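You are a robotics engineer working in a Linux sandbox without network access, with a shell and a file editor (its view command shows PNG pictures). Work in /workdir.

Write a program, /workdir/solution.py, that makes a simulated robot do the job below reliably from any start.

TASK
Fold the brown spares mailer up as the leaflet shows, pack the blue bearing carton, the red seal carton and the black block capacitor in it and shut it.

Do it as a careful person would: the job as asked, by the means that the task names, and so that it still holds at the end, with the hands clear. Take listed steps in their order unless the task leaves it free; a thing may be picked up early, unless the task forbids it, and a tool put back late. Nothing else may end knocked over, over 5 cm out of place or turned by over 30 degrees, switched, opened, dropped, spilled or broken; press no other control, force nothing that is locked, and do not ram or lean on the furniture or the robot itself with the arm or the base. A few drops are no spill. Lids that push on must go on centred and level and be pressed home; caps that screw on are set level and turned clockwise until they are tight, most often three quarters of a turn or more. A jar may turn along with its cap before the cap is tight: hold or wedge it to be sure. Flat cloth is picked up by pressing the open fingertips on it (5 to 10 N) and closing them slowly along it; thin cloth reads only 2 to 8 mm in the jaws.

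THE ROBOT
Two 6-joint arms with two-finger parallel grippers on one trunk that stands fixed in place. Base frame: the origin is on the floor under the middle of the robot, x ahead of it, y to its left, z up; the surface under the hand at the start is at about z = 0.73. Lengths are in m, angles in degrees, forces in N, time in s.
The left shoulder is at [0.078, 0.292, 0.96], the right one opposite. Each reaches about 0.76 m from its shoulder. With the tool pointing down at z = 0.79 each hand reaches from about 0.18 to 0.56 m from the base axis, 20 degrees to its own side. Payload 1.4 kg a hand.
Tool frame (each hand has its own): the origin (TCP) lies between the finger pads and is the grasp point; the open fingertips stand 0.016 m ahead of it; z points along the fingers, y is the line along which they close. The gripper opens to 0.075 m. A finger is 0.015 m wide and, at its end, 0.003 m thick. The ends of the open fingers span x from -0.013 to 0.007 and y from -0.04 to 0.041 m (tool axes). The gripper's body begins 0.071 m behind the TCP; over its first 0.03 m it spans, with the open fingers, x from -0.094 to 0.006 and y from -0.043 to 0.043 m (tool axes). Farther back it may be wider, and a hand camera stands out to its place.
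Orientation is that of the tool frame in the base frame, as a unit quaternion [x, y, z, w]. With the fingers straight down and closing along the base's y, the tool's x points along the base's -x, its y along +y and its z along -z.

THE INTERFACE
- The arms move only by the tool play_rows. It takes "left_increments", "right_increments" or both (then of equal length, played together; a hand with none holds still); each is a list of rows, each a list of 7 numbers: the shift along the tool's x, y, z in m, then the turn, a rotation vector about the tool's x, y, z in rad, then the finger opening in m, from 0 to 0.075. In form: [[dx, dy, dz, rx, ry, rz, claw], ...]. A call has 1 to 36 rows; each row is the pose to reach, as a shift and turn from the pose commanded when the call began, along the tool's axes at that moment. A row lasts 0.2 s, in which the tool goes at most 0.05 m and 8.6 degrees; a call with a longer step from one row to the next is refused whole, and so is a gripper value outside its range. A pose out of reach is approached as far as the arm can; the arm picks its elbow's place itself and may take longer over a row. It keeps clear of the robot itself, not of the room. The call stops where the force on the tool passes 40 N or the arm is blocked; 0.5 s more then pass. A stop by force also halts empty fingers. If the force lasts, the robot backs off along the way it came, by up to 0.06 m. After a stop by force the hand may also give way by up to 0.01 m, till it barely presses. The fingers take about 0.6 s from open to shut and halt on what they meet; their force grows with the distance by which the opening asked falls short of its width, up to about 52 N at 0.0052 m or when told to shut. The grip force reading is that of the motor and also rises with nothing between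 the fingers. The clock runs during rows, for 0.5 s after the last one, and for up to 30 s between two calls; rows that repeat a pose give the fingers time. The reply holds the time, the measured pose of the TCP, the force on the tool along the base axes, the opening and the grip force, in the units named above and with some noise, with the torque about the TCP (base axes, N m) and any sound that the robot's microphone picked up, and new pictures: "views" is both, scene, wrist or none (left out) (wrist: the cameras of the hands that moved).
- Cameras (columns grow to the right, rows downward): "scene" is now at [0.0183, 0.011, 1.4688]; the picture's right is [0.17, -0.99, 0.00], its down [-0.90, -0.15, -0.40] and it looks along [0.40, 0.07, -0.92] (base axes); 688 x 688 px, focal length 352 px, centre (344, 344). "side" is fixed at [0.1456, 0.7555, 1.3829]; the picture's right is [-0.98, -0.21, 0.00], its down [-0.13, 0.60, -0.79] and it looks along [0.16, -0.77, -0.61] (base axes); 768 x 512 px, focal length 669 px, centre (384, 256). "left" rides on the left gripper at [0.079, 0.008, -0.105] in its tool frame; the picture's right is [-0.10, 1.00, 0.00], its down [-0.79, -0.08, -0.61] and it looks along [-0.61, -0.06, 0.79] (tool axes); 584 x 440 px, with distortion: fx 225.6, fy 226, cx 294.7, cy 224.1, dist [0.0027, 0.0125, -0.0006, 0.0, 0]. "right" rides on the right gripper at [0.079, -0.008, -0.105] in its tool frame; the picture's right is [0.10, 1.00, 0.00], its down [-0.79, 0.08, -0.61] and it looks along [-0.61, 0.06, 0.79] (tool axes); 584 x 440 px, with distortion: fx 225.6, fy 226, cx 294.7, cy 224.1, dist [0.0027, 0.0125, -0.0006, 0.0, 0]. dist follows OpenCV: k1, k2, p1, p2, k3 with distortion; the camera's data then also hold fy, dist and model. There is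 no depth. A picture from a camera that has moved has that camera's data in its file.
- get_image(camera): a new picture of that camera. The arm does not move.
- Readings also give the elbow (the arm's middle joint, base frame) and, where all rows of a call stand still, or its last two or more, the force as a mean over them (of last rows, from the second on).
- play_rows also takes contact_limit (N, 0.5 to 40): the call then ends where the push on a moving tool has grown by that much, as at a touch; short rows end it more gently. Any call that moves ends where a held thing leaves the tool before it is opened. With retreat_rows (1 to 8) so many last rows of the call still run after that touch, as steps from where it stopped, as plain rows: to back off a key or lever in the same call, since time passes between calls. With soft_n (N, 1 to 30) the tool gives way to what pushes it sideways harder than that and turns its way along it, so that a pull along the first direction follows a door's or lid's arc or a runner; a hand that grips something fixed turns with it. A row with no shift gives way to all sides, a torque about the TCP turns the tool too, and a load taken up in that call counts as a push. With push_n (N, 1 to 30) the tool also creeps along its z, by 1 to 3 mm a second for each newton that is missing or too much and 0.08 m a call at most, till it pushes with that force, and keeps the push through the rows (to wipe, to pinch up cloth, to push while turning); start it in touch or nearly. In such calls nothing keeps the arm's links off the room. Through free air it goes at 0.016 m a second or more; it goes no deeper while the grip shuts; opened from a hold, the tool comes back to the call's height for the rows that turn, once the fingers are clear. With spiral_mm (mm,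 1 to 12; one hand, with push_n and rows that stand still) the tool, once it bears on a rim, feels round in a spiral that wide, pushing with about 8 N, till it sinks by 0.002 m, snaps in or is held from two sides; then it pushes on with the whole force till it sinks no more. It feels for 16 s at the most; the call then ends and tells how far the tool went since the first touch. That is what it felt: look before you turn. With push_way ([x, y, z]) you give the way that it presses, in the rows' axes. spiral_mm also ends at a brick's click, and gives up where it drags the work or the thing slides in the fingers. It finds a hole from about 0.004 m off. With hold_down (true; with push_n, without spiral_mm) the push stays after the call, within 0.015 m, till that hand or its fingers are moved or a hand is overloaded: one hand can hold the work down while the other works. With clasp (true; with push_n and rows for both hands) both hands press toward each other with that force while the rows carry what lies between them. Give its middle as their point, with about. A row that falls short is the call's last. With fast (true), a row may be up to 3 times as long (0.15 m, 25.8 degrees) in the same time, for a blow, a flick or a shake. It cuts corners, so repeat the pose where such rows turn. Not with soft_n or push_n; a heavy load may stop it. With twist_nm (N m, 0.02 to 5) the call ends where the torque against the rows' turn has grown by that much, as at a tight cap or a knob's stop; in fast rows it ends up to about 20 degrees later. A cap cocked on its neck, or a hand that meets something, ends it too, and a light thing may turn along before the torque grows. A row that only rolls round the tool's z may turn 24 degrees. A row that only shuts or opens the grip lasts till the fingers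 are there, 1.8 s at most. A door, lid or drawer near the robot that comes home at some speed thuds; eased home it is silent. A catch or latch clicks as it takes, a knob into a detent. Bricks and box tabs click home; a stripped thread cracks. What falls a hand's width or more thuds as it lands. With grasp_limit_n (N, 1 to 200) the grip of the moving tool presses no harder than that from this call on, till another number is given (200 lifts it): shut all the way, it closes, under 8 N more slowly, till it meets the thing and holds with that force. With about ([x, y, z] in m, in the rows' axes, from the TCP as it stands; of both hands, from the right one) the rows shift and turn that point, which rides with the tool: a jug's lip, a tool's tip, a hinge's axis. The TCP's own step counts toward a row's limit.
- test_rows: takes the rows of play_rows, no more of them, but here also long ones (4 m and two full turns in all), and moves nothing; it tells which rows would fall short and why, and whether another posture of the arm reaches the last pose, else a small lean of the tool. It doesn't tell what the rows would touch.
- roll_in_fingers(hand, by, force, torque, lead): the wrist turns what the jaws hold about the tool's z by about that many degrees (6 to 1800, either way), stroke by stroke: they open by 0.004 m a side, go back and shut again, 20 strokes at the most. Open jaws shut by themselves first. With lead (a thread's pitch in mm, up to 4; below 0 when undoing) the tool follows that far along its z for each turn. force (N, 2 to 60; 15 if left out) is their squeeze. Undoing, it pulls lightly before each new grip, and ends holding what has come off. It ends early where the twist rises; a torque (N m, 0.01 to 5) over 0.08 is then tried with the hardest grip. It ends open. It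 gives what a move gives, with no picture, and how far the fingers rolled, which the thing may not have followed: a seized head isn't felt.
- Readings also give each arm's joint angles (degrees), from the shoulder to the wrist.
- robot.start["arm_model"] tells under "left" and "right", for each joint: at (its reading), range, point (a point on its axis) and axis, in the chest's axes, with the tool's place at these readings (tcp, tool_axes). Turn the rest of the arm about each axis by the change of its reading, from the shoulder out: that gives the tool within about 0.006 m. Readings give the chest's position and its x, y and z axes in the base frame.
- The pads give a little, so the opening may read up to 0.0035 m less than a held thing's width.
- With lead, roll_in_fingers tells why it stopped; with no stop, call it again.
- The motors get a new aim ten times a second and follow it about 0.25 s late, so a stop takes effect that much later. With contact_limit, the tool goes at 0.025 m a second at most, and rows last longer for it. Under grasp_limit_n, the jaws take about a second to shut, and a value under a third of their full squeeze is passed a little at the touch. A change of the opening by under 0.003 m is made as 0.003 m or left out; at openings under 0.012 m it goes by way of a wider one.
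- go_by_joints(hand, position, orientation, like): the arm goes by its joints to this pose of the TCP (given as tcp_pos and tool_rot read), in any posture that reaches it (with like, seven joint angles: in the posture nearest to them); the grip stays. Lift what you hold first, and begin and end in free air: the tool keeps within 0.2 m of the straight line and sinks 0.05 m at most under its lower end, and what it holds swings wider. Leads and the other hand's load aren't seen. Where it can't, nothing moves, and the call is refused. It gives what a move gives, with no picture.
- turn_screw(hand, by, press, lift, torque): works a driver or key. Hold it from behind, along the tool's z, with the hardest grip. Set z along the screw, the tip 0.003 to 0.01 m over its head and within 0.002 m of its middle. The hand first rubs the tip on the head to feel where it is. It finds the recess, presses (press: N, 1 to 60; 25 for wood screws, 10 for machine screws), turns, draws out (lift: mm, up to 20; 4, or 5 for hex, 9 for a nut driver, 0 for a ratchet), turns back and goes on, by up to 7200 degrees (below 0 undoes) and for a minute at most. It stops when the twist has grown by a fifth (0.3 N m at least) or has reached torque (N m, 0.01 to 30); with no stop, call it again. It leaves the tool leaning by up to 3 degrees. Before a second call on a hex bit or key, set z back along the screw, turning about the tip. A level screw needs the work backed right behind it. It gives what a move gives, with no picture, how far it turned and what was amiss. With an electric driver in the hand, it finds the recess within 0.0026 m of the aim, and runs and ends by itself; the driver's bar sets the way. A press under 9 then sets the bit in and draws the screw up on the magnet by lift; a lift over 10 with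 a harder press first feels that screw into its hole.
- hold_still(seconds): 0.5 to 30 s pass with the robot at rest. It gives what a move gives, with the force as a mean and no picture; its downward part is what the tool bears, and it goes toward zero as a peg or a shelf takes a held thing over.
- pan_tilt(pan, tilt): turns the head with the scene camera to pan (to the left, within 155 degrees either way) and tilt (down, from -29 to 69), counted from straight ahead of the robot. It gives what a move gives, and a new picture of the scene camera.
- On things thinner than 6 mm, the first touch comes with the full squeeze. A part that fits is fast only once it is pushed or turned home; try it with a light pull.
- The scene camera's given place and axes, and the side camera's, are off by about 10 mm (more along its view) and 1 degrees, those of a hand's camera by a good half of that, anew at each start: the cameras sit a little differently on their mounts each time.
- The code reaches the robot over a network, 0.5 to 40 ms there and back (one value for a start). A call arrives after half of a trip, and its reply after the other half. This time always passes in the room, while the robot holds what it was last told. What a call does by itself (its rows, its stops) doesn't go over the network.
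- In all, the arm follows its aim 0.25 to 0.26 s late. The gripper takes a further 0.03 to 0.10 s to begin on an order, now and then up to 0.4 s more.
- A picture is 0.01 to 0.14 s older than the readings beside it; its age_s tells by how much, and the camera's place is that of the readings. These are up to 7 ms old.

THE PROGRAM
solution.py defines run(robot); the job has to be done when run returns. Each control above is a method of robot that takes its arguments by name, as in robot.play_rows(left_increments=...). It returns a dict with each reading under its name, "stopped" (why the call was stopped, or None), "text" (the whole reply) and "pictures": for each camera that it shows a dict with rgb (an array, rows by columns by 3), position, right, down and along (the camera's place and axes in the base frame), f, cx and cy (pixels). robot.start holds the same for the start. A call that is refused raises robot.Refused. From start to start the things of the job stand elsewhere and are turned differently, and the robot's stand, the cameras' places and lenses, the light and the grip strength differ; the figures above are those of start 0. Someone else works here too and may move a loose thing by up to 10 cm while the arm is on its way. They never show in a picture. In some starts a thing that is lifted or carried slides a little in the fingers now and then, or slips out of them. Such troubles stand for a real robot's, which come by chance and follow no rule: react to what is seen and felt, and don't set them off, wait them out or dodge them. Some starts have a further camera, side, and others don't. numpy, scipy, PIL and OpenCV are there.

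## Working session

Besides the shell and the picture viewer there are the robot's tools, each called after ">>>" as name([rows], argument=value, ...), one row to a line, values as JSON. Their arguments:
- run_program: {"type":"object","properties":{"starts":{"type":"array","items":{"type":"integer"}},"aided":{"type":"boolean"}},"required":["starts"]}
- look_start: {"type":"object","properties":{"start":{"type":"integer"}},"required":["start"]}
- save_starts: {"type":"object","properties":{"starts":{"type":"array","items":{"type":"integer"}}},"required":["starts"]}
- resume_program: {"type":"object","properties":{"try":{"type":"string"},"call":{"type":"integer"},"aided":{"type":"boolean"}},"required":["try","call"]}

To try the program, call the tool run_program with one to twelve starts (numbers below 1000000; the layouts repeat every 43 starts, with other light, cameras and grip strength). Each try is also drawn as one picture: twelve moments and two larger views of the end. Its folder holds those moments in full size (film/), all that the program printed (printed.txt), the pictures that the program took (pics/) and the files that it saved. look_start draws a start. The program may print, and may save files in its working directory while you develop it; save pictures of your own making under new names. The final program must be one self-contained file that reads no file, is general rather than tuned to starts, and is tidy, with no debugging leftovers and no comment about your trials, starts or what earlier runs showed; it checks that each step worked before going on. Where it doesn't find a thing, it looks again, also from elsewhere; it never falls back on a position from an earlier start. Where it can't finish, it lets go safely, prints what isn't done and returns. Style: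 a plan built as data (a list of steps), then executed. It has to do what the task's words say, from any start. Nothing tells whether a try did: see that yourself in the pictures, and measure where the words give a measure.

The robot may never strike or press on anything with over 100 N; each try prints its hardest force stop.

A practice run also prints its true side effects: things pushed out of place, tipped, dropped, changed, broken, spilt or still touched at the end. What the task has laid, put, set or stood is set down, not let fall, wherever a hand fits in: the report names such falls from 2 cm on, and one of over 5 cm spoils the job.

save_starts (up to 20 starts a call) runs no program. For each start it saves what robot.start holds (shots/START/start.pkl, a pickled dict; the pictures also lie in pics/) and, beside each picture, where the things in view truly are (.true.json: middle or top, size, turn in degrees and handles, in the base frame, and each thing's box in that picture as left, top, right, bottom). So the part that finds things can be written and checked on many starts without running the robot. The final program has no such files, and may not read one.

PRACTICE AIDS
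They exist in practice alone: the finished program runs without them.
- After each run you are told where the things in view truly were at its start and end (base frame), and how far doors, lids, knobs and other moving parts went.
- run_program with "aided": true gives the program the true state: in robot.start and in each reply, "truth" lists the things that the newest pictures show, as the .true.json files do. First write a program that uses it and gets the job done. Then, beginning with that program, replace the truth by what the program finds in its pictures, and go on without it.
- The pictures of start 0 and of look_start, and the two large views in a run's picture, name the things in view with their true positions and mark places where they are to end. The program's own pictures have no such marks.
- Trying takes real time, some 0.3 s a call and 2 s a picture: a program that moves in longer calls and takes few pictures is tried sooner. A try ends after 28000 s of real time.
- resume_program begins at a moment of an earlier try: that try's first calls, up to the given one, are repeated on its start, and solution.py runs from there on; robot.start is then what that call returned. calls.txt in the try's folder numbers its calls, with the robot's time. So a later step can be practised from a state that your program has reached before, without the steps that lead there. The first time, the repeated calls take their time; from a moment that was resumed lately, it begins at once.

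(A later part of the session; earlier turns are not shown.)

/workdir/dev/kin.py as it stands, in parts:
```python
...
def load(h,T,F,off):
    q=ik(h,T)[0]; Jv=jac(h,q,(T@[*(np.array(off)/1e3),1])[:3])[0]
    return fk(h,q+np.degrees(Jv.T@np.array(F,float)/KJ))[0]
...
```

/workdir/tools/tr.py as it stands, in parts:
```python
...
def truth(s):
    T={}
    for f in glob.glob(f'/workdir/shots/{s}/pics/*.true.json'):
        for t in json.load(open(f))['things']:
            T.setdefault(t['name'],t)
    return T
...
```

```bash
cd /workdir && cat tools/sim.py && cat tools/geo.py && cat tools/search.py && cat tools/tr.py && cat tools/sheet.py
```

```text
"""local stand-in for the robot and the mailer, from measured figures"""
exec(open('/workdir/tools/search.py').read())
Q0=np.array([0,0,13.76,-13.76,90,0])
PARTS={'f':('front wall','base',(0,-51.6,0),(-1,0,0),180),'b':('back wall','base',(0,51.6,0),(1,0,0),180),'lid':('lid','b',(0,114.5,0),(1,0,0),164),'tuck':('tuck flap','lid',(0,214,0),(1,0,0),155)}
for k,sx,n in(('l',-1,'left'),('r',1,'right')):
    a=(0,-sx,0)
    PARTS.update({'ef'+k:(n+' front ear','f',(sx*90,0,0),a,57),'eb'+k:(n+' back ear','b',(sx*90,0,0),a,57),'w'+k:(n+' lid wing','lid',(sx*82.2,0,0),a,91),
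     'o'+k:(n+' outer wall','base',(sx*93.3,0,0),a,103),'t'+k:(n+' wall top','o'+k,(sx*156.3,0,0),a,98),'i'+k:(n+' inner wall','t'+k,(sx*163.1,0,0),a,96)})
def vec(v): return ' '.join(f'{x:.6g}' for x in np.ravel(v))
class Sim:
    class Refused(Exception): pass
    def __init__(s,B,A={},seed=0,err=0,items=(),rest=None,mu=.8,kc=1.43):
        rng=s.rng=np.random.default_rng(seed); meshes=[]
        def geom(n,v,**kw):
            meshes.append(f'<mesh name="{n}" vertex="{vec(v/1e3)}"/>'); return f'<geom name="{n}" type="mesh" mesh="{n}" '+' '.join(f'{k}="{x}"' for k,x in kw.items())+'/>'
        arms=''
        for h,sg in SIGN.items():
            H=h[0].upper(); c=dict(contype=2 if sg>0 else 4,conaffinity=1+(4 if sg>0 else 2),mass=.01,friction='.5 .005 .0001')
            J=lambda i,ax:f'<joint name="{H}{i}" axis="{vec(ax)}" stiffness="{KJ[i]}" damping="{KJ[i]*.09}" armature="{KJ[i]*.003}" frictionloss="{(.5,.5,.5,.04,.04,.03)[i]}"/><inertial pos="0 0 0" mass=".2" diaginertia="1e-4 1e-4 1e-4"/>'
            fing=''.join(f'<body gravcomp="1"><joint name="{H}f{p}" type="slide" axis="0 {t} 0" armature="2" damping="150"/>'+''.join(geom(f'{H}.f{p}{i}',v*[1,t,1],**{**c,'friction':f'{mu} .004 .0001','condim':4}) for i,v in enumerate(FING))+'</body>' for p,t in(('p',1),('m',-1)))
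            arms+=f'<body pos=".06 {.3*sg} .96" gravcomp="1">{J(0,(0,0,-sg))}<body pos=".02 0 0" gravcomp="1">{J(1,(0,1,0))}<body pos="0 0 .264" gravcomp="1">{J(2,(0,1,0))}{geom(H+".fore",ARM["fore"],**c)}<body pos="0 0 .2523" gravcomp="1">{J(3,(0,1,0))}'+''.join(geom(H+'.'+k,v+[0,0,73.9],**c) for k,v in L4.items())+f'<body pos="0 0 .0739" gravcomp="1">{J(4,(-sg,0,0))}<body gravcomp="1">{J(5,(0,0,-sg))}<body name="{H}" pos=".0442 0 .1663" gravcomp="1">'+''.join(geom(H+'.'+k,v,**c) for k,v in HAND.items())+fing+'</body>'*7
        M=mailer(np.eye(4)); M['base']=(M['base'][0]*[91.8/93.3,1,1],0)
        for k in 'lr': M['i'+k]=(np.clip(M['i'+k][0],-221.5,221.5),0)
        card=dict(density=150,friction='.45 .005 .0001',contype=1,conaffinity=1)
        def tree(k):
            o=geom('M.'+k,M[k][0],**card)
            for n,(_,par,p,ax,w) in PARTS.items():
                if par==k: o+=f'<body name="{n}"><joint name="{n}" pos="{vec(np.array(p)/1e3)}" axis="{vec(ax)}" stiffness="{kc*w/1e3}" damping="{kc*w/1e3*.03}" armature="2e-5" range="-60 182"/>{tree(n)}</body>'
            return o
        its=''.join(f'<body name="{n}" pos="{p[0]} {p[1]} {.73+z[2]/2}" euler="0 0 {a}"><freejoint/><geom name="I.{n}" type="box" size="{vec(np.array(z)/2)}" mass=".04" friction=".5 .005 .0001"/></body>' for n,p,a,z in items)
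        ex=''.join(f'<exclude body1="o{k}" body2="i{k}"/>' for k in 'lr')
        body=f'<body name="base"><freejoint name="box"/>{tree("base")}</body>'+its+arms+geom('beam',BEAM[0],contype=0,conaffinity=7)
        s.m=m=mujoco.MjModel.from_xml_string(f'<mujoco><option timestep=".002" integrator="implicitfast" cone="elliptic" impratio="50"><flag multiccd="enable"/></option><default><geom solref=".005 1" solimp=".95 .99 .001"/></default><asset>{"".join(meshes)}</asset><worldbody><geom name="table" type="plane" size="2 2 1" pos="0 0 .73" friction=".45 .005 .0001" conaffinity="7"/>{body}</worldbody><contact>{ex}</contact><equality>'+''.join(f'<joint joint1="{H}fp" joint2="{H}fm"/>' for H in 'LR')+'</equality></mujoco>')
        s.d=d=mujoco.MjData(m); ad=lambda n:m.joint(n).qposadr[0]
        d.qpos[:7]=[*(B[:3,3]+[0,0,.0015]),*np.roll(Rot.from_matrix(B[:3,:3]).as_quat(),1)]
        s.ci=np.array([ad(k) for k in PARTS]); d.qpos[s.ci]=m.qpos_spring[s.ci]=np.radians([A.get(k,0) for k in PARTS])
        s.ji={h:np.array([ad(f'{h[0].upper()}{i}') for i in range(6)]) for h in SIGN}; s.fi={h:[m.joint(h[0].upper()+'f'+p) for p in 'pm'] for h in SIGN}
        s.E={h:pose(Rot.from_rotvec(np.radians(rng.normal(0,2*err,3))).as_matrix(),rng.normal(0,.002*err,3)*[1,1,.7]) for h in SIGN}
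        s.cmd={h:tip_pose(DOWN,[.28,.25*g,.95]) for h,g in SIGN.items()}; s.claw={h:.075 for h in SIGN}; s.aim=dict(s.claw); s.lim={h:52 for h in SIGN}; s.items=items
        for h in SIGN:
            s.set(h,s.cmd[h]); d.qpos[s.ji[h]]=m.qpos_spring[s.ji[h]]
            for j in s.fi[h]: d.qpos[j.qposadr[0]]=.0375
        s.gn=[m.geom(i).name for i in range(m.ngeom)]; s.touch={}; s.hi=np.degrees(d.qpos[s.ci]); s.film=[]; s.F={h:np.zeros(3) for h in SIGN}; s.peak=0; s.latch={}
        mujoco.mj_forward(m,d); s.start=s.reply()
    def set(s,h,T):
        q=ik(h,T@s.E[h])[0]; s.m.qpos_spring[s.ji[h]]=np.radians(np.clip(q,LO,HI)-Q0)
    def tool(s,h): b=s.d.body(h[0].upper()); return pose(b.xmat.reshape(3,3),b.xpos)
    def op(s,h): return sum(s.d.qpos[j.qposadr[0]] for j in s.fi[h])
    def ang(s): return dict(zip(PARTS,np.degrees(s.d.qpos[s.ci])))
    def box(s): b=s.d.body('base'); return pose(b.xmat.reshape(3,3),b.xpos)@pose(p=(0,0,-.0015))
    def tick(s):
        m,d=s.m,s.d
        for _ in range(5):
            for h in SIGN:
                s.aim[h]+=np.clip(s.claw[h]-s.aim[h],-.0005,.0005); f=np.clip(1e4*((s.aim[h] or -.003)-s.op(h)),-s.lim[h],40)
                if s.op(h)<=0: f=max(f,-2e4*s.op(h))
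                for j in s.fi[h]: d.qfrc_applied[j.dofadr[0]]=f
            mujoco.mj_step(m,d,2)
        q=d.qpos[s.ci]; p=m.qpos_spring[s.ci]; y=np.radians(14.5); s.hi=np.maximum(s.hi,np.degrees(q))
        m.qpos_spring[s.ci]=np.where(q<p-y*1.5,p-.62*(p-y*1.5-q)*.2,np.maximum(p,.62*(q-y)))
        f6=np.zeros(6); F={h:np.zeros(3) for h in SIGN}; acc={}
        for i,c in enumerate(d.contact[:d.ncon]):
            a,b=s.gn[c.geom1],s.gn[c.geom2]
            if a[:2] not in('L.','R.') and b[:2] not in('L.','R.'): continue
            mujoco.mj_contactForce(m,d,i,f6); f=c.frame.reshape(3,3).T@f6[:3]; k=tuple(sorted((a,b),key=lambda n:n[:2] not in('L.','R.'))); acc[k]=acc.get(k,0)+f6[0]
            for h in SIGN: H=h[0].upper()+'.'; F[h]+=f*((b[:2]==H)-(a[:2]==H))
        for k,f in acc.items(): s.touch[k]=max(s.touch.get(k,0),f)
        for h in SIGN: s.F[h]=.7*s.F[h]+.3*F[h]; s.peak=max(s.peak,np.linalg.norm(s.F[h]))
    def reply(s,stopped=None,**ex):
        r=dict(t=round(s.d.time,1),stopped=stopped,pictures={},**ex); B=s.box()
        for h in SIGN:
            T=s.tool(h)@inv(s.E[h]); r.update({h+'_tcp_pos':list(T[:3,3]),h+'_tool_rot':list(Rot.from_matrix(T[:3,:3]).as_quat()),h+'_opening':round(max(s.op(h),0),4),h+'_force':list((s.F[h]+s.rng.normal(0,.6,3)).round(1)),h+'_finger_force':round(-s.d.qfrc_applied[s.fi[h][0].dofadr[0]],1)})
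        yaw=lambda R:round(np.degrees(np.arctan2(R[1,0],R[0,0])))
        r['truth']=[dict(name='m',centre=list((B[:3,3]+[0,0,.001]).round(3)),yaw=yaw(B),tilt=round(np.degrees(np.arccos(min(B[2,2],1)))))]+[dict(name='m '+PARTS[k][0],now=round(a,1)) for k,a in s.ang().items()]+[dict(name=n,centre=list(s.d.body(n).xpos.round(3)),yaw=yaw(s.d.body(n).xmat.reshape(3,3)),size=z) for n,_,_,z in s.items]
        return r
    def wait(s,t):
        for _ in range(int(t/.02)): s.tick()
    def hold_still(s,seconds): s.wait(seconds); return s.reply()
    def get_image(s,camera): return s.reply()
    def pan_tilt(s,pan,tilt): return s.reply()
    def play_rows(s,left_increments=None,right_increments=None,grasp_limit_n=None,views=None):
        R={h:r for h,r in(('left',left_increments),('right',right_increments)) if r}; C={h:s.cmd[h] for h in R}; prev={h:np.zeros(6) for h in R}
        for h in R:
            if grasp_limit_n: s.lim[h]=min(52,grasp_limit_n)
        P=lambda h,v:C[h]@pose(Rot.from_rotvec(v[3:]).as_matrix(),v[:3])
        for i in range(len(next(iter(R.values())))):
            row={h:np.array(R[h][i][:6]) for h in R}; shut=False
            for h in R:
                if margin(h,P(h,row[h]))<-1: s.wait(.5); return s.reply(**{h+' hand out of reach':f'row {i+1} {ik(h,P(h,row[h]))}'})
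                shut|=abs(s.claw[h]-R[h][i][6])>.002 and np.allclose(row[h],prev[h],atol=1e-6); s.claw[h]=R[h][i][6]
            for k in range(1,11):
                for h in R: s.cmd[h]=P(h,prev[h]+(row[h]-prev[h])*k/10); s.set(h,s.cmd[h])
                s.tick()
                if max(np.linalg.norm(s.F[h]) for h in R)>40 and k==10:
                    for h in R: s.cmd[h]=s.tool(h)@inv(s.E[h]); s.set(h,s.cmd[h])
                    s.wait(.5); return s.reply('force')
            if shut: s.wait(.8)
            prev=row
        s.wait(.5); return s.reply()
    def parts(s):
        out={}; m,d=s.m,s.d
        for i,n in enumerate(s.gn):
            if n in('table','beam') or n.endswith('fore'): continue
            k=m.geom_dataid[i]; v=m.mesh_vert[m.mesh_vertadr[k]:m.mesh_vertadr[k]+m.mesh_vertnum[k]] if k>=0 else boxv(*[(-z,z) for z in m.geom_size[i]])
            out[n]=(v*1e3,pose(d.geom_xmat[i].reshape(3,3).copy(),d.geom_xpos[i].copy()))
        return out
    def snap(s): s.film.append((s.parts(),s.box()))
    def sheet(s,eye=(.35,-.5,.4),cols=4,size=(400,330),f=750,at=(0,.02,.07),last=12):
        save([draw(p,(B0@[*eye,1])[:3],(B0@[*at,1])[:3],size,f) for p,B in s.film[-last:] for B0 in[pose(rz(-90),[*B[:2,3],.73])]],cols)
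    def hits(s,lim=.5):
        o=' '.join(f'{a}|{b[2:] if b[:2]=="M." else b}:{f:.0f}' for (a,b),f in sorted(s.touch.items()) if f>lim); s.touch={}; return o
"""offline clearance model: convex pieces of the arms, the beam and the mailer"""
import numpy as np, mujoco, cv2
from scipy.spatial import ConvexHull
exec(open('/workdir/dev/lib0.py').read()); exec(open('/workdir/dev/kin.py').read())
def boxv(x,y,z): return np.array([(a,b,c) for a in x for b in y for c in z],float)
def cyl(ax,c,r,lo,hi,n=14):
    t=np.linspace(0,2*np.pi,n,endpoint=False); P=[]
    for h in(lo,hi):
        for a in t:
            p=[c[0]+r*np.cos(a),c[1]+r*np.sin(a)]; p.insert(ax,h); P.append(p)
    return np.array(P)
def slab(rows): return np.array([(x,y,z) for z,x0,x1,t in rows for x in(x0,x1) for y in(0,t)],float)
FING=[slab([(16,-7,6.5,3),(0,-17,7,5),(-10,-27,7,7)]),slab([(-10,-27,7,7),(-30,-46,7,15),(-42,-60,7,20)]),slab([(-42,-60,7,20),(-52,-77,7,24)]),slab([(-52,-77,7,24),(-58,-96,7,25),(-71,-96,7,25)])]
HAND={'plate':boxv((-97,10),(-50,50),(-90,-71)),'body':cyl(2,(-44,0),31,-200,-90),'bump':boxv((-96,-70),(-16,16),(-121,-90)),'stalk':boxv((-15,80),(-10,10),(-134,-122)),'cam':boxv((66,103),(-22,22),(-140,-102))}
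# link4 frame: origin W, z=u, y=n, x=a5(-x is where the motor sticks out)
L4={'m5':np.vstack([cyl(0,(0,0),32,-92,-36),boxv((-92,-36),(-32,32),(-50,-49))]),'m4':np.vstack([cyl(1,(0,-74),36,-38,38),boxv((-40,30),(-38,38),(-45,-44))])}
ARM={'fore':cyl(2,(0,0),42,-20,230)}
def frames(h,T,op):
    q=ik(h,T)[0]; _,P,A=fk(h,q); n=A[1]; u=unit(P[4]-P[3]); f=unit(P[3]-P[2]); g=unit(P[2]-P[1])
    out={}
    for k,v in HAND.items(): out[k]=(v,T)
    for s in(1,-1):
        for i,v in enumerate(FING): out[f'f{"pm"[s<0]}{i}']=(v*[1,s,1],T@pose(p=(0,s*op/2,0)))
    F=pose(np.column_stack([np.cross(n,u),n,u]),P[4])
    for k,v in L4.items(): out[k]=(v,F)
    out['fore']=(ARM['fore'],pose(np.column_stack([np.cross(n,f),n,f]),P[2]))
    out['upper']=(cyl(2,(0,0),45,0,290),pose(np.column_stack([np.cross(n,g),n,g]),P[1]))
    return out
BEAM=(boxv((-80,155),(-430,430),(795,880)),np.eye(4))
def plate(pts): return np.array([(x,y,z) for x,y in pts for z in(-1.5,1.5)],float)
def hinge(p,ax,a): 
    R=Rot.from_rotvec(np.radians(a)*np.array(ax,float)).as_matrix(); p=np.array(p)/1e3; return pose(R,p-R@p)
def mailer(B,A={}):
    g=lambda k:A.get(k,0); O=B@pose(p=(0,0,.0015)); out={}
    rect=lambda x0,x1,y0,y1:plate([(x0,y0),(x1,y0),(x1,y1),(x0,y1)])
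    out['base']=(rect(-93.3,93.3,-51.6,51.6),O)
    for w,sy in(('f',-1),('b',1)):
        W=O@hinge((0,sy*51.6,0),(sy,0,0),g(w)); out[w]=(rect(-90,90,sy*51.6,sy*114.5),W)
        for k,sx in(('l',-1),('r',1)):
            out['e'+w+k]=(plate([(sx*x,sy*y) for x,y in((90,54),(137,55),(137,97),(112,110),(90,111))]),W@hinge((sx*90,0,0),(0,-sx,0),g('e'+w+k)))
    L=W@hinge((0,114.5,0),(1,0,0),g('lid')); out['lid']=(rect(-82.2,82.2,114.5,214),L)
    out['tuck']=(plate([(sx*x,y) for sx in(1,-1) for x,y in((77.5,214),(77.5,248),(71,263.5),(55.5,270))]),L@hinge((0,214,0),(1,0,0),g('tuck')))
    for k,sx in(('l',-1),('r',1)):
        out['w'+k]=(plate([(sx*x,y) for x,y in((82.2,116),(103,123),(122,138),(136,159),(136,187),(82.2,207))]),L@hinge((sx*82.2,0,0),(0,-sx,0),g('w'+k)))
        S=O@hinge((sx*93.3,0,0),(0,-sx,0),g('o'+k)); out['o'+k]=(rect(sx*93.3,sx*156.3,-51.6,51.6),S)
        S=S@hinge((sx*156.3,0,0),(0,-sx,0),g('t'+k)); out['t'+k]=(rect(sx*156.3,sx*163.1,-49,49),S)
        S=S@hinge((sx*163.1,0,0),(0,-sx,0),g('i'+k)); out['i'+k]=(plate([(sx*163.1,-48),(sx*224,-45.5),(sx*224,45.5),(sx*163.1,48)]),S)
    return out
_M={}
def scene(parts):
    key=tuple(parts)
    if key not in _M:
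        a=''.join(f'<mesh name="m{i}" vertex="{" ".join(map(str,(v/1e3).ravel()))}"/>' for i,(v,_) in enumerate(parts.values()))
        b=''.join(f'<body mocap="true"><geom type="mesh" mesh="m{i}"/></body>' for i in range(len(parts)))
        m=mujoco.MjModel.from_xml_string(f'<mujoco><asset>{a}</asset><worldbody>{b}</worldbody></mujoco>'); _M[key]=(m,mujoco.MjData(m))
    m,d=_M[key]
    for i,(_,T) in enumerate(parts.values()): d.mocap_pos[i]=T[:3,3]; d.mocap_quat[i]=np.roll(Rot.from_matrix(T[:3,:3]).as_quat(),1)
    mujoco.mj_kinematics(m,d); return m,d
def world(L=None,R=None,B=None,A={}):
    parts={'beam':BEAM}
    for h,x in(('left',L),('right',R)):
        if x is not None: parts.update({h[0].upper()+'.'+k:v for k,v in frames(h,*x).items()})
    if B is not None: parts.update({'M.'+k:v for k,v in mailer(B,A).items()})
    return parts
def gaps(parts,lim=.03):
    m,d=scene(parts); N=list(parts); out={}
    C=d.geom_xpos; rb=m.geom_rbound
    for i,a in enumerate(N):
        if a[:2] not in('L.','R.'): continue
        v,T=parts[a]; zmin=((v/1e3)@T[2,:3]+T[2,3]).min()-.73
        if zmin<lim and not a.endswith('0'): out[(a,'table')]=zmin
        for j,b in enumerate(N):
            if b[:2]==a[:2] or (b[:2]=='L.') or (b=='beam' and a.endswith('upper')): continue
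            if np.linalg.norm(C[i]-C[j])>rb[i]+rb[j]+lim: continue
            x=mujoco.mj_geomDistance(m,d,i,j,lim,None)
            if x<lim: out[(a,b)]=x
    return out
def report(parts,lim=.012):
    g=gaps(parts,lim); best={}
    for (a,b),x in g.items():
        k=(a[0],b if b[0] not in 'LR' else b[0])
        if k not in best or x<best[k][0]: best[k]=(x,a,b)
    return ' '.join(f'{a}|{b}:{x*1e3:.0f}' for x,a,b in sorted(best.values()))
def proj(pic,P):
    d=P-np.array(pic['position']); z=d@np.array(pic['along'])
    return np.stack([d@np.array(pic['right'])/z*pic['f']+pic['cx'],d@np.array(pic['down'])/z*pic['f']+pic['cy']],-1)
def overlay(pic,parts,S=2,gam=.6):
    im=cv2.resize(((pic['rgb']/255.)**gam*255).astype('uint8'),None,fx=S,fy=S,interpolation=cv2.INTER_CUBIC)
    for k,(v,T) in parts.items():
        P=(v/1e3)@T[:3,:3].T+T[:3,3]
        if ((P-pic['position'])@np.array(pic['along'])).min()<.01: continue
        uv=(proj(pic,P)+.0)*S; cv2.polylines(im,[cv2.convexHull(uv.astype('i4'))],True,(255,0,0) if k[0]!='M' else (0,255,255),1)
    return im
def draw(parts,eye,at,size=(600,500),f=1400):
    a=unit(np.array(at)-eye); r=unit(np.cross(a,[0,0,1.]) if abs(a[2])<.999 else [0,-1,0]); dn=np.cross(a,r)
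    pic=dict(position=np.array(eye,float),along=a,right=r,down=dn,f=f,cx=size[0]/2,cy=size[1]/2)
    im=np.full((size[1],size[0],3),235,'uint8'); zb=np.zeros(size[::-1]); X,Y=np.meshgrid(np.arange(size[0]),np.arange(size[1]))
    ray=np.stack([(X-pic['cx'])/f,(Y-pic['cy'])/f],-1)@np.array([r,dn])+a
    for k,(v,T) in parts.items():
        P=(v/1e3)@T[:3,:3].T+T[:3,3]
        if ((P-eye)@a).min()<.02: continue
        H=ConvexHull(P); uv=proj(pic,P); col=np.array({'M':(215,165,100),'L':(110,150,230),'R':(110,200,120)}.get(k[0],(120,120,120)))
        for s,e in zip(H.simplices,H.equations):
            dd=e[:3]@eye+e[3]
            if dd<=0: continue
            mk=np.zeros(size[::-1],'uint8'); cv2.fillConvexPoly(mk,np.round(uv[s]).astype('i4'),1); yy,xx=np.nonzero(mk)
            iz=-(ray[yy,xx]@e[:3])/dd; iz=np.minimum(iz,1/((P[s]-eye)@a).min()); ok=iz>zb[yy,xx]; zb[yy[ok],xx[ok]]=iz[ok]
            im[yy[ok],xx[ok]]=col*(.55+.45*abs(e[:3]@unit([.3,.5,.8])))
    return im
def save(ims,cols,fn='/tmp/v/a.png'):
    ims=list(ims); ims+=[ims[0]*0]*(-len(ims)%cols)
    cv2.imwrite(fn,np.vstack([np.hstack(ims[k:k+cols]) for k in range(0,len(ims),cols)])[...,::-1])
exec(open('/workdir/tools/geo.py').read())
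import itertools
def BX(x,y=0,yaw=-90): return pose(rz(yaw),(x,y,.73))
def margin(h,T):
    q,L=ik(h,T); m=np.minimum(q-LO,HI-q); m[2]=99
    return min(m.min(),(0.514-L)*1e3)
def clear(parts,who,skip=(),lim=.03):
    g=gaps(parts,lim); g={k:v for k,v in g.items() if (k[0][0]==who or k[1][0]==who) and not (k[0][2]=='f' and k[0][-1] in '01' and k[0][3] in 'pm' and (k[1] in skip))}
    if not g: return lim*1e3,None
    k=min(g,key=g.get); return g[k]*1e3,k
def search(cases,grid,top=6,h='right',xs=(.37,.42)):
    out=[]
    for prm in itertools.product(*grid):
        worst=(99,None); jm=99
        for x in xs:
            B=BX(x)
            for i,(L,R,Bm,A,skip) in enumerate(cases(B,*prm)):
                jm=min(jm,margin(h,(R if h=='right' else L)[0]))
            if jm<4: break
        if jm<4: continue
        for x in xs:
            for i,(L,R,Bm,A,skip) in enumerate(cases(BX(x),*prm)):
                c,k=clear(world(L,R,Bm,A),h[0].upper(),skip)
                if c<worst[0]: worst=(c,(i,)+(k or ()))
                if c<-8: break
            if worst[0]<-8: break
        out.append((worst[0],jm,prm,worst[1]))
    out.sort(key=lambda o:-min(o[0],o[1]*2))
    for o in out[:top]: print(f'clear {o[0]:.0f} joint {o[1]:.0f}',o[2],o[3])
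def on(B,A,part,p): return (inv(B)@mailer(B,A)[part][1]@[*(np.array(p)/1e3),1])[:3]*1e3
import json,glob,sys
def truth(s):
    T={}
    for f in glob.glob(f'/workdir/shots/{s}/pics/*.true.json'):
        for t in json.load(open(f))['things']:
            T.setdefault(t['name'],t)
    return T
if __name__=='__main__':
    for s in range(43):
        T=truth(s)
        m=T['brown spares mailer']
        print(s,m['centre'],m['size'],m['yaw'],T.get('brown spares mailer inside',{}).get('size'),'|',' | '.join(f"{n[:5]} {T[n]['centre']} {T[n]['size']} {T[n]['yaw']}" for n in T if 'mailer' not in n))
    for n,t in truth(0).items(): print(t)
    names=set()
    for s in range(43): names|=set(truth(s))
    print(names)
import sys,glob
from PIL import Image,ImageDraw
# usage: sheet.py out cols scale files...
out,cols,sc=sys.argv[1],int(sys.argv[2]),float(sys.argv[3]); fs=sys.argv[4:]
ims=[]
for f in fs:
    im=Image.open(f).convert('RGB')
    if 'left' in f.split('/')[-1] or 'right' in f.split('/')[-1]: im=im.rotate(180)
    im=im.resize((int(im.width*sc),int(im.height*sc)),Image.LANCZOS); ImageDraw.Draw(im).text((3,3),f.split('/')[-1],fill=(255,255,0)); ims.append(im)
w=max(i.width for i in ims);h=max(i.height for i in ims)
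W=Image.new('RGB',(w*cols,h*((len(ims)+cols-1)//cols)))
for i,im in enumerate(ims): W.paste(im,((i%cols)*w,(i//cols)*h))
W.save(out)
```

```bash
cd /workdir && cat dev/e9.py && echo ------- && cat dev/e12.py && echo ------- && cat dev/e19.py && ls runs && ls runs/044_start29 runs/044_start29/pics | tail -30
```

```text
def Rb(lean,tilt,side): return rx(tilt)@ry(side*lean)@frame((0,0,-1),(side,0,0))
def at(B,p,R,off): return B@pose(R,np.array(p)/1e3-R@np.array(off)/1e3)
def run(robot):
    b=Bot(robot); B=b.box()
    def fw(): return b.truth.get('m front wall',{}).get('now')
    def mf(h): return np.round(B[:3,:3].T@b.r.get(h+'_mean force',b.r[h+'_force']),1)
    def pt(h,s): return ((inv(B)@b.meas(h)@[.0065,s*b.r[h+'_opening']/2,.016,1])[:3]*1e3).round(1)
    def st(*a): print(*a,'wall',fw(),'O',pt('left',-1),'I',pt('left',1),'F',mf('left'),'op',b.r['left_opening'],b.r['left_finger_force'])
    b.move(left=(tip_pose(DOWN,[.3,.25,.9]),0.075),right=(tip_pose(DOWN,[.3,-.25,.9]),0.025),views='scene')
    X=-76; mid=(6.5,0,16); Rl=lambda t:Rb(22,t,-1)
    def U(a,t,r=48,d=0): return at(B,(78,-51.6-r*cosd(a)-(1.5+d)*sind(a),1.5+r*sind(a)-(1.5+d)*cosd(a)),Rb(28,t,1),(0,12.5,16))
    Ur=lambda y,z:at(B,(78,y,z),Rb(28,30,1),(6.5,12.5,16))
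    b.move(left=[at(B,(X,-81,40),Rl(2.3),mid),at(B,(X,-81,8),Rl(2.3),mid)],right=[Ur(-135,60),Ur(-130,15)])
    b.move(left=[at(B,(X,-80,0),Rl(2.3),mid),load('left',at(B,(X,-80,-1),Rl(2.3),mid),(0,0,-18),mid)],right=[Ur(-130,8),Ur(-130,0)],v=.02,hold=3,views='both'); st('down'); print('R',pt('right',1),mf('right')); zr=pt('right',1)[2]; b.move(right=Ur(-130,zr+2))
    M=b.meas('left'); I0=pt('left',1)
    b.move(left=load('left',M,(0,0,-20),(6.5,18,16)),v=.03,hold=2); st('shift')
    b.move(left=(None,0.0),hold=6,grasp_limit_n=9); st('squeeze')
    RM=B[:3,:3].T@M[:3,:3]
    def I(t,op): off=(6.5,op/2,16); return load('left',at(B,pt('left',1)*[1,1,0]+[0,0,I0[2]],rx(-t)@RM,off),(0,0,-18),off)
    for t in (1,5,9.5):
        b.move(left=I(t,b.r['left_opening']*1e3),w=15,hold=3,views='both' if t>8 else 'scene'); st(t)
    if fw()<5: b.save(); return
    B=b.box()
    b.move(right=[Ur(-124,zr+2.5),Ur(-109,zr+2.5)],v=.03,hold=2,views='both'); print('under',pt('right',1),mf('right'),fw())
    Fa=lambda T,a,N=2,F=3:press('right',T,B[:3,:3]@[0,N*cosd(a)+F*sind(a),F*cosd(a)-N*sind(a)])
    b.move(right=Fa(U(18,30,57),18,3,2),v=.03,hold=2,views='both'); print('lift',pt('right',1),mf('right'),fw())
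    if fw()<13: b.save(); return
    b.move(left=(I(4,75),.075),grasp_limit_n=200,hold=2,views='scene'); st('open')
    for a,r in ((30,55),(45,48),(60,45)):
        b.move(right=[Fa(U(a-8,30,r+3),a-8),Fa(U(a,30,r),a)],v=.04,hold=3,views='both'); o=[a,fw(),mf('right')]
        b.move(right=U(max(a-28,12),30,r+5),v=.04,hold=3,views='scene'); print(*o,'|',fw(),mf('right'))
    b.move(right=Fa(U(65,25,45),65),v=.04,hold=1,views='scene'); st('held')
    def P(a,F=8): return load('left',at(B,(X,-51.6,3),Rl(90-a),mid),(0,0,-F),mid)
    b.move(left=(P(80,10),0.03),v=.03,hold=1); b.move(right=[(U(65,25,50),.06),U(65,25,90),Ur(-120,150)],views='scene'); st('R away')
    b.move(left=(None,0.0),hold=3,views='both'); st('pinch')
    for a in (90,105,120,135):
        b.move(left=[(P(a),0.0)],hold=3,views='both'); st(a)
        b.move(left=P(a-25),hold=3,views='scene'); st(' back'); b.move(left=(pose(p=(0,0,.012))@b.cmd['left'],.04),hold=3,views='scene'); print('  rest',fw())
        b.move(left=(None,0.),hold=3)
    b.move(left=(None,.05),hold=3); b.call('hold_still',seconds=10); b.call('get_image',camera='scene'); print('later',fw()); b.angles()
    b.save()
-------
def Rb(lean,tilt,side): return rx(tilt)@ry(side*lean)@frame((0,0,-1),(side,0,0))
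def at(B,p,R,off): return B@pose(R,np.array(p)/1e3-R@np.array(off)/1e3)
def run(robot):
    b=resumed(robot,'022_start29',9); B=b.box(); S={'left':-1,'right':1}
    def fw(): return b.truth.get('m front wall',{}).get('now')
    def mf(h): return np.round(B[:3,:3].T@b.r.get(h+'_mean force',b.r[h+'_force']),1)
    def pt(h,s): return ((inv(B)@b.meas(h)@[.0065,s*b.r[h+'_opening']/2,.016,1])[:3]*1e3).round(1)
    def st(h,*a): print(h[0],*a,'wall',fw(),'O',pt(h,S[h]),'I',pt(h,-S[h]),'F',mf(h),'op',b.r[h+'_opening'],b.r[h+'_finger_force'],'box',b.truth['m']['centre'],b.truth['m']['yaw'],b.truth['m']['tilt'])
    def I(h,p,t,op,P):
        off=(6.5,-S[h]*op/2,16); return load(h,at(B,p,Rb(22 if h=='left' else 28,-t,S[h]),off),(0,0,-P),off)
    r='right'; l='left'
    b.move(right=[(pose(p=(0,0,.03))@b.cmd[r],.075),I(r,(78,-45,30),-2,75,0),I(r,(78,-45,10),-2,75,0)],grasp_limit_n=200)
    b.move(right=[I(r,(78,-45,2),-1,75,0),I(r,(78,-45,1),-1,75,16)],v=.02,hold=2,views='scene'); st(r,'down'); z0=pt(r,-1)[2]
    b.move(right=(None,0.),hold=2,grasp_limit_n=9,views='both'); st(r,'squeeze')
    b.move(left=[(None,.075)],grasp_limit_n=200); b.move(left=I(l,(-76,-45,60),0,75,0),views='scene'); st(r,'L off')
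    p=pt(r,-1)*[1,1,0]+[0,0,z0]
    for t in (10,20,30,10,40,15,50,25):
        b.move(right=I(r,p,t,b.r['right_opening']*1e3,18),w=20,hold=3,views='both' if t in(30,50) else 'scene'); st(r,t)
        if fw()<3: b.save(); return
    b.move(right=(None,.075),grasp_limit_n=200,hold=2,views='both'); st(r,'open')
    b.save()
-------
def run(robot):
    b=resumed(robot,'031_start29',94); J=Job(b)
    J.go('left',J.hold_pose(-1,88)); J.carry(-1,.31); J.back(-1,152,72); J.carry(-1,.385,F=14)
    J.back_ear(1); J.front_ear(1); J.go('right',J.park('right'))
    J.swap(1); J.back_ear(-1); J.front_ear(-1)
004_start5
005_start5
006_start9
007_start9
008_start29
009_start29
010_start29
011_start29
012_start29
013_start29
014_start0
015_start29
016_start29
017_start29
018_start29
019_start29
020_start29
021_start29
022_start29
023_start29
024_start29
025_start29
026_start29
027_start29
028_start29
029_start29
030_start29
031_start29
032_start29
033_start29
034_start29
035_start29
036_start29
037_start29
038_start29
039_start29
040_start29
041_start29
042_start29
043_start29
044_start29

runs/044_start29/pics:
238_scene.json
238_scene.png
240_scene.json
240_scene.png
242_scene.json
242_scene.png
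244_scene.json
244_scene.png
248_scene.json
248_scene.png
250_scene.json
250_scene.png
253_scene.json
253_scene.png
255_scene.json
255_scene.png
257_scene.json
257_scene.png
259_scene.json
259_scene.png
261_scene.json
261_scene.png
263_scene.json
263_scene.png
265_scene.json
265_scene.png
269_scene.json
269_scene.png
```

View /workdir/start0/pics/000_scene.png

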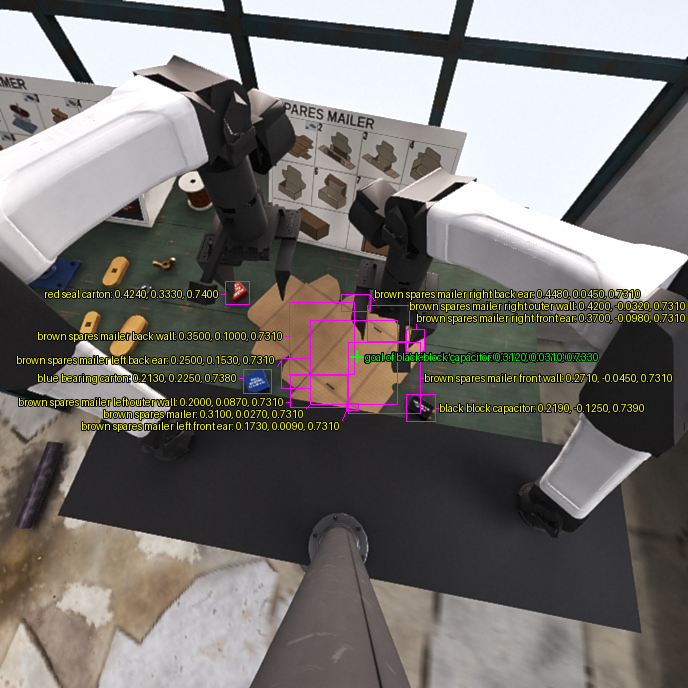

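```bash
cd /workdir && ls runs/044_start29 runs/044_start29/film pics; mkdir -p /tmp/v; tail -12 runs/044_start29/calls.txt; cat shots/29/pics/000_scene.true.json | python3 -c "
import json,sys
for t in json.load(sys.stdin)['things']: print(t)"
```

```text
pics:

runs/044_start29:
calls.txt
film
film.png
log.pkl
pics
printed.txt
solution.py

runs/044_start29/film:
00_288s.png
01_321s.png
02_338s.png
03_371s.png
04_373s.png
05_379s.png
06_382s.png
07_387s.png
08_394s.png
09_398s.png
10_399s.png
11_405s.png
212 394.4 s play_rows
213 394.5 s get_image
214 395.7 s play_rows
215 395.7 s get_image
216 397.5 s play_rows
217 397.6 s get_image
218 398.9 s play_rows
219 398.9 s get_image
220 399.7 s play_rows
221 402.1 s play_rows
222 405.1 s play_rows
223 405.1 s get_image
{'name': 'brown spares mailer', 'centre': [0.42, -0.002, 0.731], 'size': [0.186, 0.103, 0.003], 'yaw': -89.0, 'tilt': 0, 'foot_top_z': [0.73, 0.733], 'box': [305, 360, 375, 398]}
{'name': 'blue bearing carton', 'centre': [0.528, 0.243, 0.738], 'size': [0.044, 0.044, 0.017], 'yaw': 72.0, 'tilt': 0, 'foot_top_z': [0.73, 0.747], 'box': [244, 340, 265, 357]}
{'name': 'brown spares mailer inside', 'top': [0.424, -0.002, 0.733], 'size': [0.142, 0.076], 'yaw': -89.0}
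{'name': 'red seal carton', 'centre': [0.53, 0.33, 0.74], 'size': [0.038, 0.038, 0.02], 'yaw': -118.0, 'tilt': 0, 'foot_top_z': [0.73, 0.75], 'box': [215, 340, 235, 358]}
{'name': 'black block capacitor', 'centre': [0.648, -0.285, 0.739], 'size': [0.048, 0.032, 0.019], 'yaw': 131.0, 'tilt': 0, 'foot_top_z': [0.73, 0.749]}
{'name': 'brown spares mailer right front ear', 'centre': [0.341, -0.116, 0.731], 'handles': [[0.345, -0.133, 0.731]], 'moves': 'turns', 'axis': [-1.0, -0.03, 0.0], 'pivot': [0.338, -0.094, 0.731], 'now': -0.0, 'shut_open': [90.0, 0.0], 'box': [374, 393, 394, 415]}
{'name': 'brown spares mailer right wall top', 'centre': [0.424, -0.161, 0.731], 'moves': 'turns', 'axis': [-1.0, -0.03, 0.0], 'pivot': [0.424, -0.158, 0.731], 'now': -0.0, 'shut_open': [90.0, 0.0], 'box': [392, 360, 400, 391]}
{'name': 'brown spares mailer right outer wall', 'centre': [0.423, -0.127, 0.731], 'moves': 'turns', 'axis': [-1.0, -0.03, 0.0], 'pivot': [0.422, -0.095, 0.731], 'now': -0.0, 'shut_open': [90.0, 0.0], 'box': [370, 359, 398, 394]}
{'name': 'brown spares mailer right inner wall', 'centre': [0.425, -0.195, 0.731], 'handles': [[0.425, -0.219, 0.731]], 'moves': 'turns', 'axis': [-1.0, -0.03, 0.0], 'pivot': [0.424, -0.165, 0.731], 'now': -0.0, 'shut_open': [90.0, 0.0], 'box': [394, 359, 422, 391]}
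{'name': 'brown spares mailer right back ear', 'centre': [0.504, -0.112, 0.731], 'handles': [[0.501, -0.129, 0.731]], 'moves': 'turns', 'axis': [-1.0, -0.03, 0.0], 'pivot': [0.506, -0.089, 0.731], 'now': 0.0, 'shut_open': [90.0, 0.0], 'box': [367, 343, 385, 360]}
{'name': 'brown spares mailer front wall', 'centre': [0.337, -0.004, 0.731], 'moves': 'turns', 'axis': [-0.03, 1.0, 0.0], 'pivot': [0.368, -0.003, 0.731], 'now': 0.0, 'shut_open': [90.0, 0.0], 'box': [306, 393, 377, 421]}
{'name': 'brown spares mailer back wall', 'centre': [0.503, 0.001, 0.731], 'moves': 'turns', 'axis': [0.03, -1.0, 0.0], 'pivot': [0.471, 0.0, 0.731], 'now': -0.0, 'shut_open': [90.0, 0.0], 'box': [306, 343, 369, 364]}
{'name': 'brown spares mailer right lid wing', 'centre': [0.587, -0.102, 0.731], 'handles': [[0.597, -0.125, 0.731]], 'moves': 'turns', 'axis': [-1.0, -0.03, 0.0], 'pivot': [0.584, -0.079, 0.731], 'now': 0.0, 'shut_open': [90.0, 0.0], 'box': [361, 319, 379, 342]}
{'name': 'large former block', 'centre': [0.42, 0.49, 0.736], 'size': [0.104, 0.044, 0.013], 'yaw': -8.0, 'tilt': 0, 'foot_top_z': [0.73, 0.743], 'box': [144, 368, 173, 404]}
{'name': 'brown spares mailer left front ear', 'centre': [0.335, 0.109, 0.731], 'handles': [[0.339, 0.126, 0.731]], 'moves': 'turns', 'axis': [1.0, 0.03, 0.0], 'pivot': [0.334, 0.086, 0.731], 'now': -0.0, 'shut_open': [90.0, 0.0], 'box': [288, 399, 307, 420]}
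{'name': 'brown spares mailer lid', 'centre': [0.584, 0.003, 0.731], 'moves': 'turns', 'axis': [0.03, -1.0, 0.0], 'pivot': [0.534, 0.001, 0.731], 'now': -0.0, 'shut_open': [90.0, 0.0], 'box': [309, 317, 364, 346]}
```

View /workdir/runs/044_start29/pics/269_scene.png

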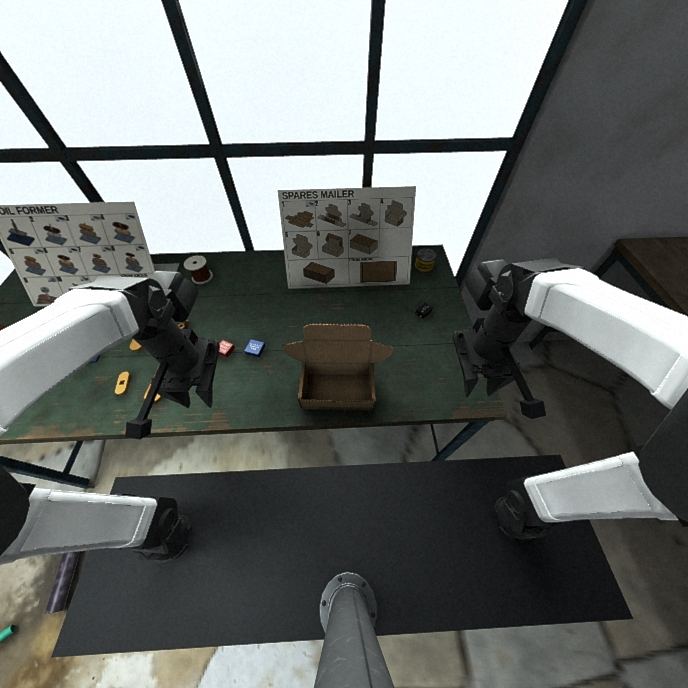

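```bash
cd /workdir && cat > /tmp/a.py <<'E'
import sys; sys.path.insert(0,'/workdir/tools')
from tr import truth
import numpy as np
for s in range(43):
    T=truth(s); m=T['brown spares mailer']; o=f"{s:2d} M {m['centre'][0]:.2f} {m['centre'][1]:5.2f} {m['yaw']:5.0f} |"
    for n in('blue bearing carton','red seal carton','black block capacitor'):
        if n not in T: o+=' -- |'; continue
        c=T[n]['centre']; d=np.array([c[0]-.06,c[1]-.3*np.sign(c[1])]); a=np.degrees(np.arctan2(d[1],d[0]))
        o+=f" {c[0]:.2f} {c[1]:5.2f} r{np.hypot(*d):.2f} d{(T[n]['yaw']-a+45)%90-45:3.0f} |"
    print(o)
E
python3 /tmp/a.py
```

```text
 0 M 0.31  0.03   -28 | 0.21  0.23 r0.17 d-30 | 0.42  0.33 r0.37 d-42 | 0.22 -0.12 r0.24 d 19 |
 1 M 0.46 -0.03  -136 | 0.56  0.19 r0.51 d-24 | 0.65  0.23 r0.59 d-27 | 0.43 -0.30 r0.37 d-13 |
 2 M 0.40  0.05   176 | 0.49  0.26 r0.43 d 38 | 0.36  0.29 r0.31 d-15 | 0.39 -0.31 r0.33 d-35 |
 3 M 0.41 -0.10   -55 | 0.62  0.19 r0.57 d -5 | 0.42  0.23 r0.36 d-41 | 0.38 -0.36 r0.33 d 40 |
 4 M 0.47  0.03    43 | 0.61  0.29 r0.55 d-36 | 0.69  0.23 r0.64 d  2 | 0.42 -0.20 r0.38 d-44 |
 5 M 0.22  0.01   -90 | 0.47  0.14 r0.44 d-32 | 0.36  0.26 r0.31 d 31 | 0.30 -0.26 r0.25 d  9 |
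 6 M 0.31 -0.06   -74 | 0.41  0.26 r0.35 d-41 | 0.45  0.17 r0.41 d  9 | 0.29 -0.37 r0.24 d  6 |
 7 M 0.42 -0.20   -22 | 0.32  0.17 r0.29 d 24 | 0.53  0.13 r0.50 d 25 | 0.62 -0.39 r0.57 d 43 |
 8 M 0.44  0.11  -111 | 0.62  0.43 r0.58 d-16 | 0.71  0.32 r0.65 d-43 | 0.48 -0.17 r0.45 d-42 |
 9 M 0.34  0.01  -105 | 0.56  0.29 r0.50 d-38 | 0.32  0.33 r0.26 d 31 | 0.54 -0.21 r0.49 d  0 |
10 M 0.33  0.03   -60 | 0.37  0.32 r0.31 d-35 | 0.29  0.29 r0.23 d-35 | 0.49 -0.23 r0.44 d -5 |
11 M 0.41  0.04  -130 | 0.31  0.35 r0.25 d 44 | 0.49  0.31 r0.43 d 33 | 0.55 -0.27 r0.49 d -9 |
12 M 0.32 -0.10  -105 | 0.24  0.12 r0.26 d 15 | 0.56  0.21 r0.51 d  3 | 0.47 -0.36 r0.42 d-20 |
13 M 0.37  0.03   -99 | 0.54  0.30 r0.48 d 17 | 0.30  0.43 r0.27 d 18 | 0.46 -0.18 r0.42 d  1 |
14 M 0.37  0.06   -68 | 0.27  0.36 r0.22 d 44 | 0.44  0.32 r0.38 d  9 | 0.36 -0.28 r0.30 d -2 |
15 M 0.43 -0.14  -131 | 0.67  0.01 r0.67 d 32 | 0.47  0.20 r0.43 d 29 | 0.52 -0.44 r0.48 d 43 |
16 M 0.32 -0.14   -74 | 0.43  0.22 r0.38 d  6 | 0.42  0.12 r0.41 d-36 | 0.57 -0.37 r0.51 d 42 |
17 M 0.41 -0.03  -107 | 0.56  0.14 r0.53 d-11 | 0.49  0.28 r0.43 d-44 | 0.46 -0.33 r0.40 d 25 |
18 M 0.43  0.12   -97 | 0.72  0.39 r0.67 d-32 | 0.40  0.48 r0.39 d-37 | 0.44 -0.26 r0.38 d 28 |
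19 M 0.45  0.04   -65 | 0.46  0.25 r0.40 d  9 | 0.50  0.32 r0.44 d  6 | 0.45 -0.33 r0.39 d-25 |
20 M 0.28  0.09   -99 | 0.23  0.34 r0.18 d 42 | 0.42  0.28 r0.36 d-11 | 0.40 -0.14 r0.38 d 26 |
21 M 0.25 -0.04   -95 | 0.52  0.21 r0.47 d 12 | 0.39  0.17 r0.35 d-39 | 0.24 -0.43 r0.22 d-41 |
22 M 0.32  0.03  -118 | 0.29  0.39 r0.25 d-26 | 0.55  0.31 r0.49 d-13 | 0.48 -0.25 r0.42 d-28 |
23 M 0.35 -0.13  -111 | 0.57  0.08 r0.56 d-44 | 0.49  0.14 r0.46 d-19 | 0.36 -0.42 r0.33 d-12 |
24 M 0.42 -0.07   -22 | 0.59  0.37 r0.53 d-31 | 0.58  0.21 r0.53 d 43 | 0.31 -0.24 r0.25 d 10 |
25 M 0.43 -0.10  -114 | 0.46  0.21 r0.41 d 22 | 0.29  0.06 r0.34 d-28 | 0.60 -0.38 r0.55 d-26 |
26 M 0.46 -0.12   -39 | 0.54  0.34 r0.48 d-13 | 0.62  0.23 r0.57 d 40 | 0.38 -0.36 r0.32 d-17 |
27 M 0.47  0.01  -135 | 0.29  0.19 r0.25 d  2 | 0.44  0.30 r0.38 d 24 | 0.40 -0.21 r0.35 d 14 |
28 M 0.41  0.12   -97 | 0.58  0.33 r0.52 d -2 | 0.34  0.38 r0.29 d-41 | 0.43 -0.17 r0.39 d 31 |
29 M 0.42 -0.00   -89 | 0.53  0.24 r0.47 d-11 | 0.53  0.33 r0.47 d-32 | 0.65 -0.28 r0.59 d 40 |
30 M 0.45  0.10   -42 | 0.59  0.45 r0.55 d 22 | 0.32  0.47 r0.31 d-20 | 0.58 -0.16 r0.54 d 26 |
31 M 0.39  0.01    73 | 0.29  0.38 r0.25 d 25 | 0.30  0.29 r0.25 d  8 | 0.39 -0.31 r0.33 d-37 |
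32 M 0.42 -0.13  -105 | 0.50  0.12 r0.47 d-35 | 0.46  0.21 r0.41 d 32 | 0.56 -0.39 r0.51 d  3 |
33 M 0.29 -0.10   -85 | 0.42  0.13 r0.40 d-26 | 0.29  0.20 r0.25 d-42 | 0.28 -0.40 r0.24 d -6 |
34 M 0.30 -0.02  -113 | 0.52  0.17 r0.48 d-39 | 0.33  0.26 r0.27 d -0 | 0.27 -0.29 r0.21 d 40 |
35 M 0.46  0.08   -72 | 0.69  0.34 r0.63 d 21 | 0.50  0.32 r0.44 d 17 | 0.63 -0.22 r0.58 d  3 |
36 M 0.46 -0.11   -93 | 0.65  0.13 r0.61 d-27 | 0.48  0.26 r0.42 d-13 | 0.57 -0.33 r0.51 d 18 |
37 M 0.55 -0.11   117 | 0.43  0.21 r0.38 d-18 | 0.41  0.31 r0.35 d-19 | 0.35 -0.35 r0.30 d-36 |
38 M 0.45 -0.14  -147 | 0.52  0.12 r0.50 d -4 | 0.37  0.21 r0.32 d-34 | 0.39 -0.38 r0.34 d 37 |
39 M 0.47 -0.14   -92 | 0.62  0.19 r0.57 d 13 | 0.69  0.04 r0.68 d -3 | 0.34 -0.32 r0.28 d -8 |
40 M 0.41 -0.05  -126 | 0.48  0.23 r0.43 d -7 | 0.47  0.30 r0.41 d-38 | 0.51 -0.39 r0.46 d-30 |
41 M 0.42  0.10  -121 | 0.58  0.33 r0.52 d-37 | 0.39  0.37 r0.34 d-31 | 0.49 -0.18 r0.45 d 34 |
42 M 0.44 -0.01  -133 | 0.45  0.30 r0.39 d  6 | 0.56  0.29 r0.50 d-10 | 0.50 -0.34 r0.45 d 10 |
```

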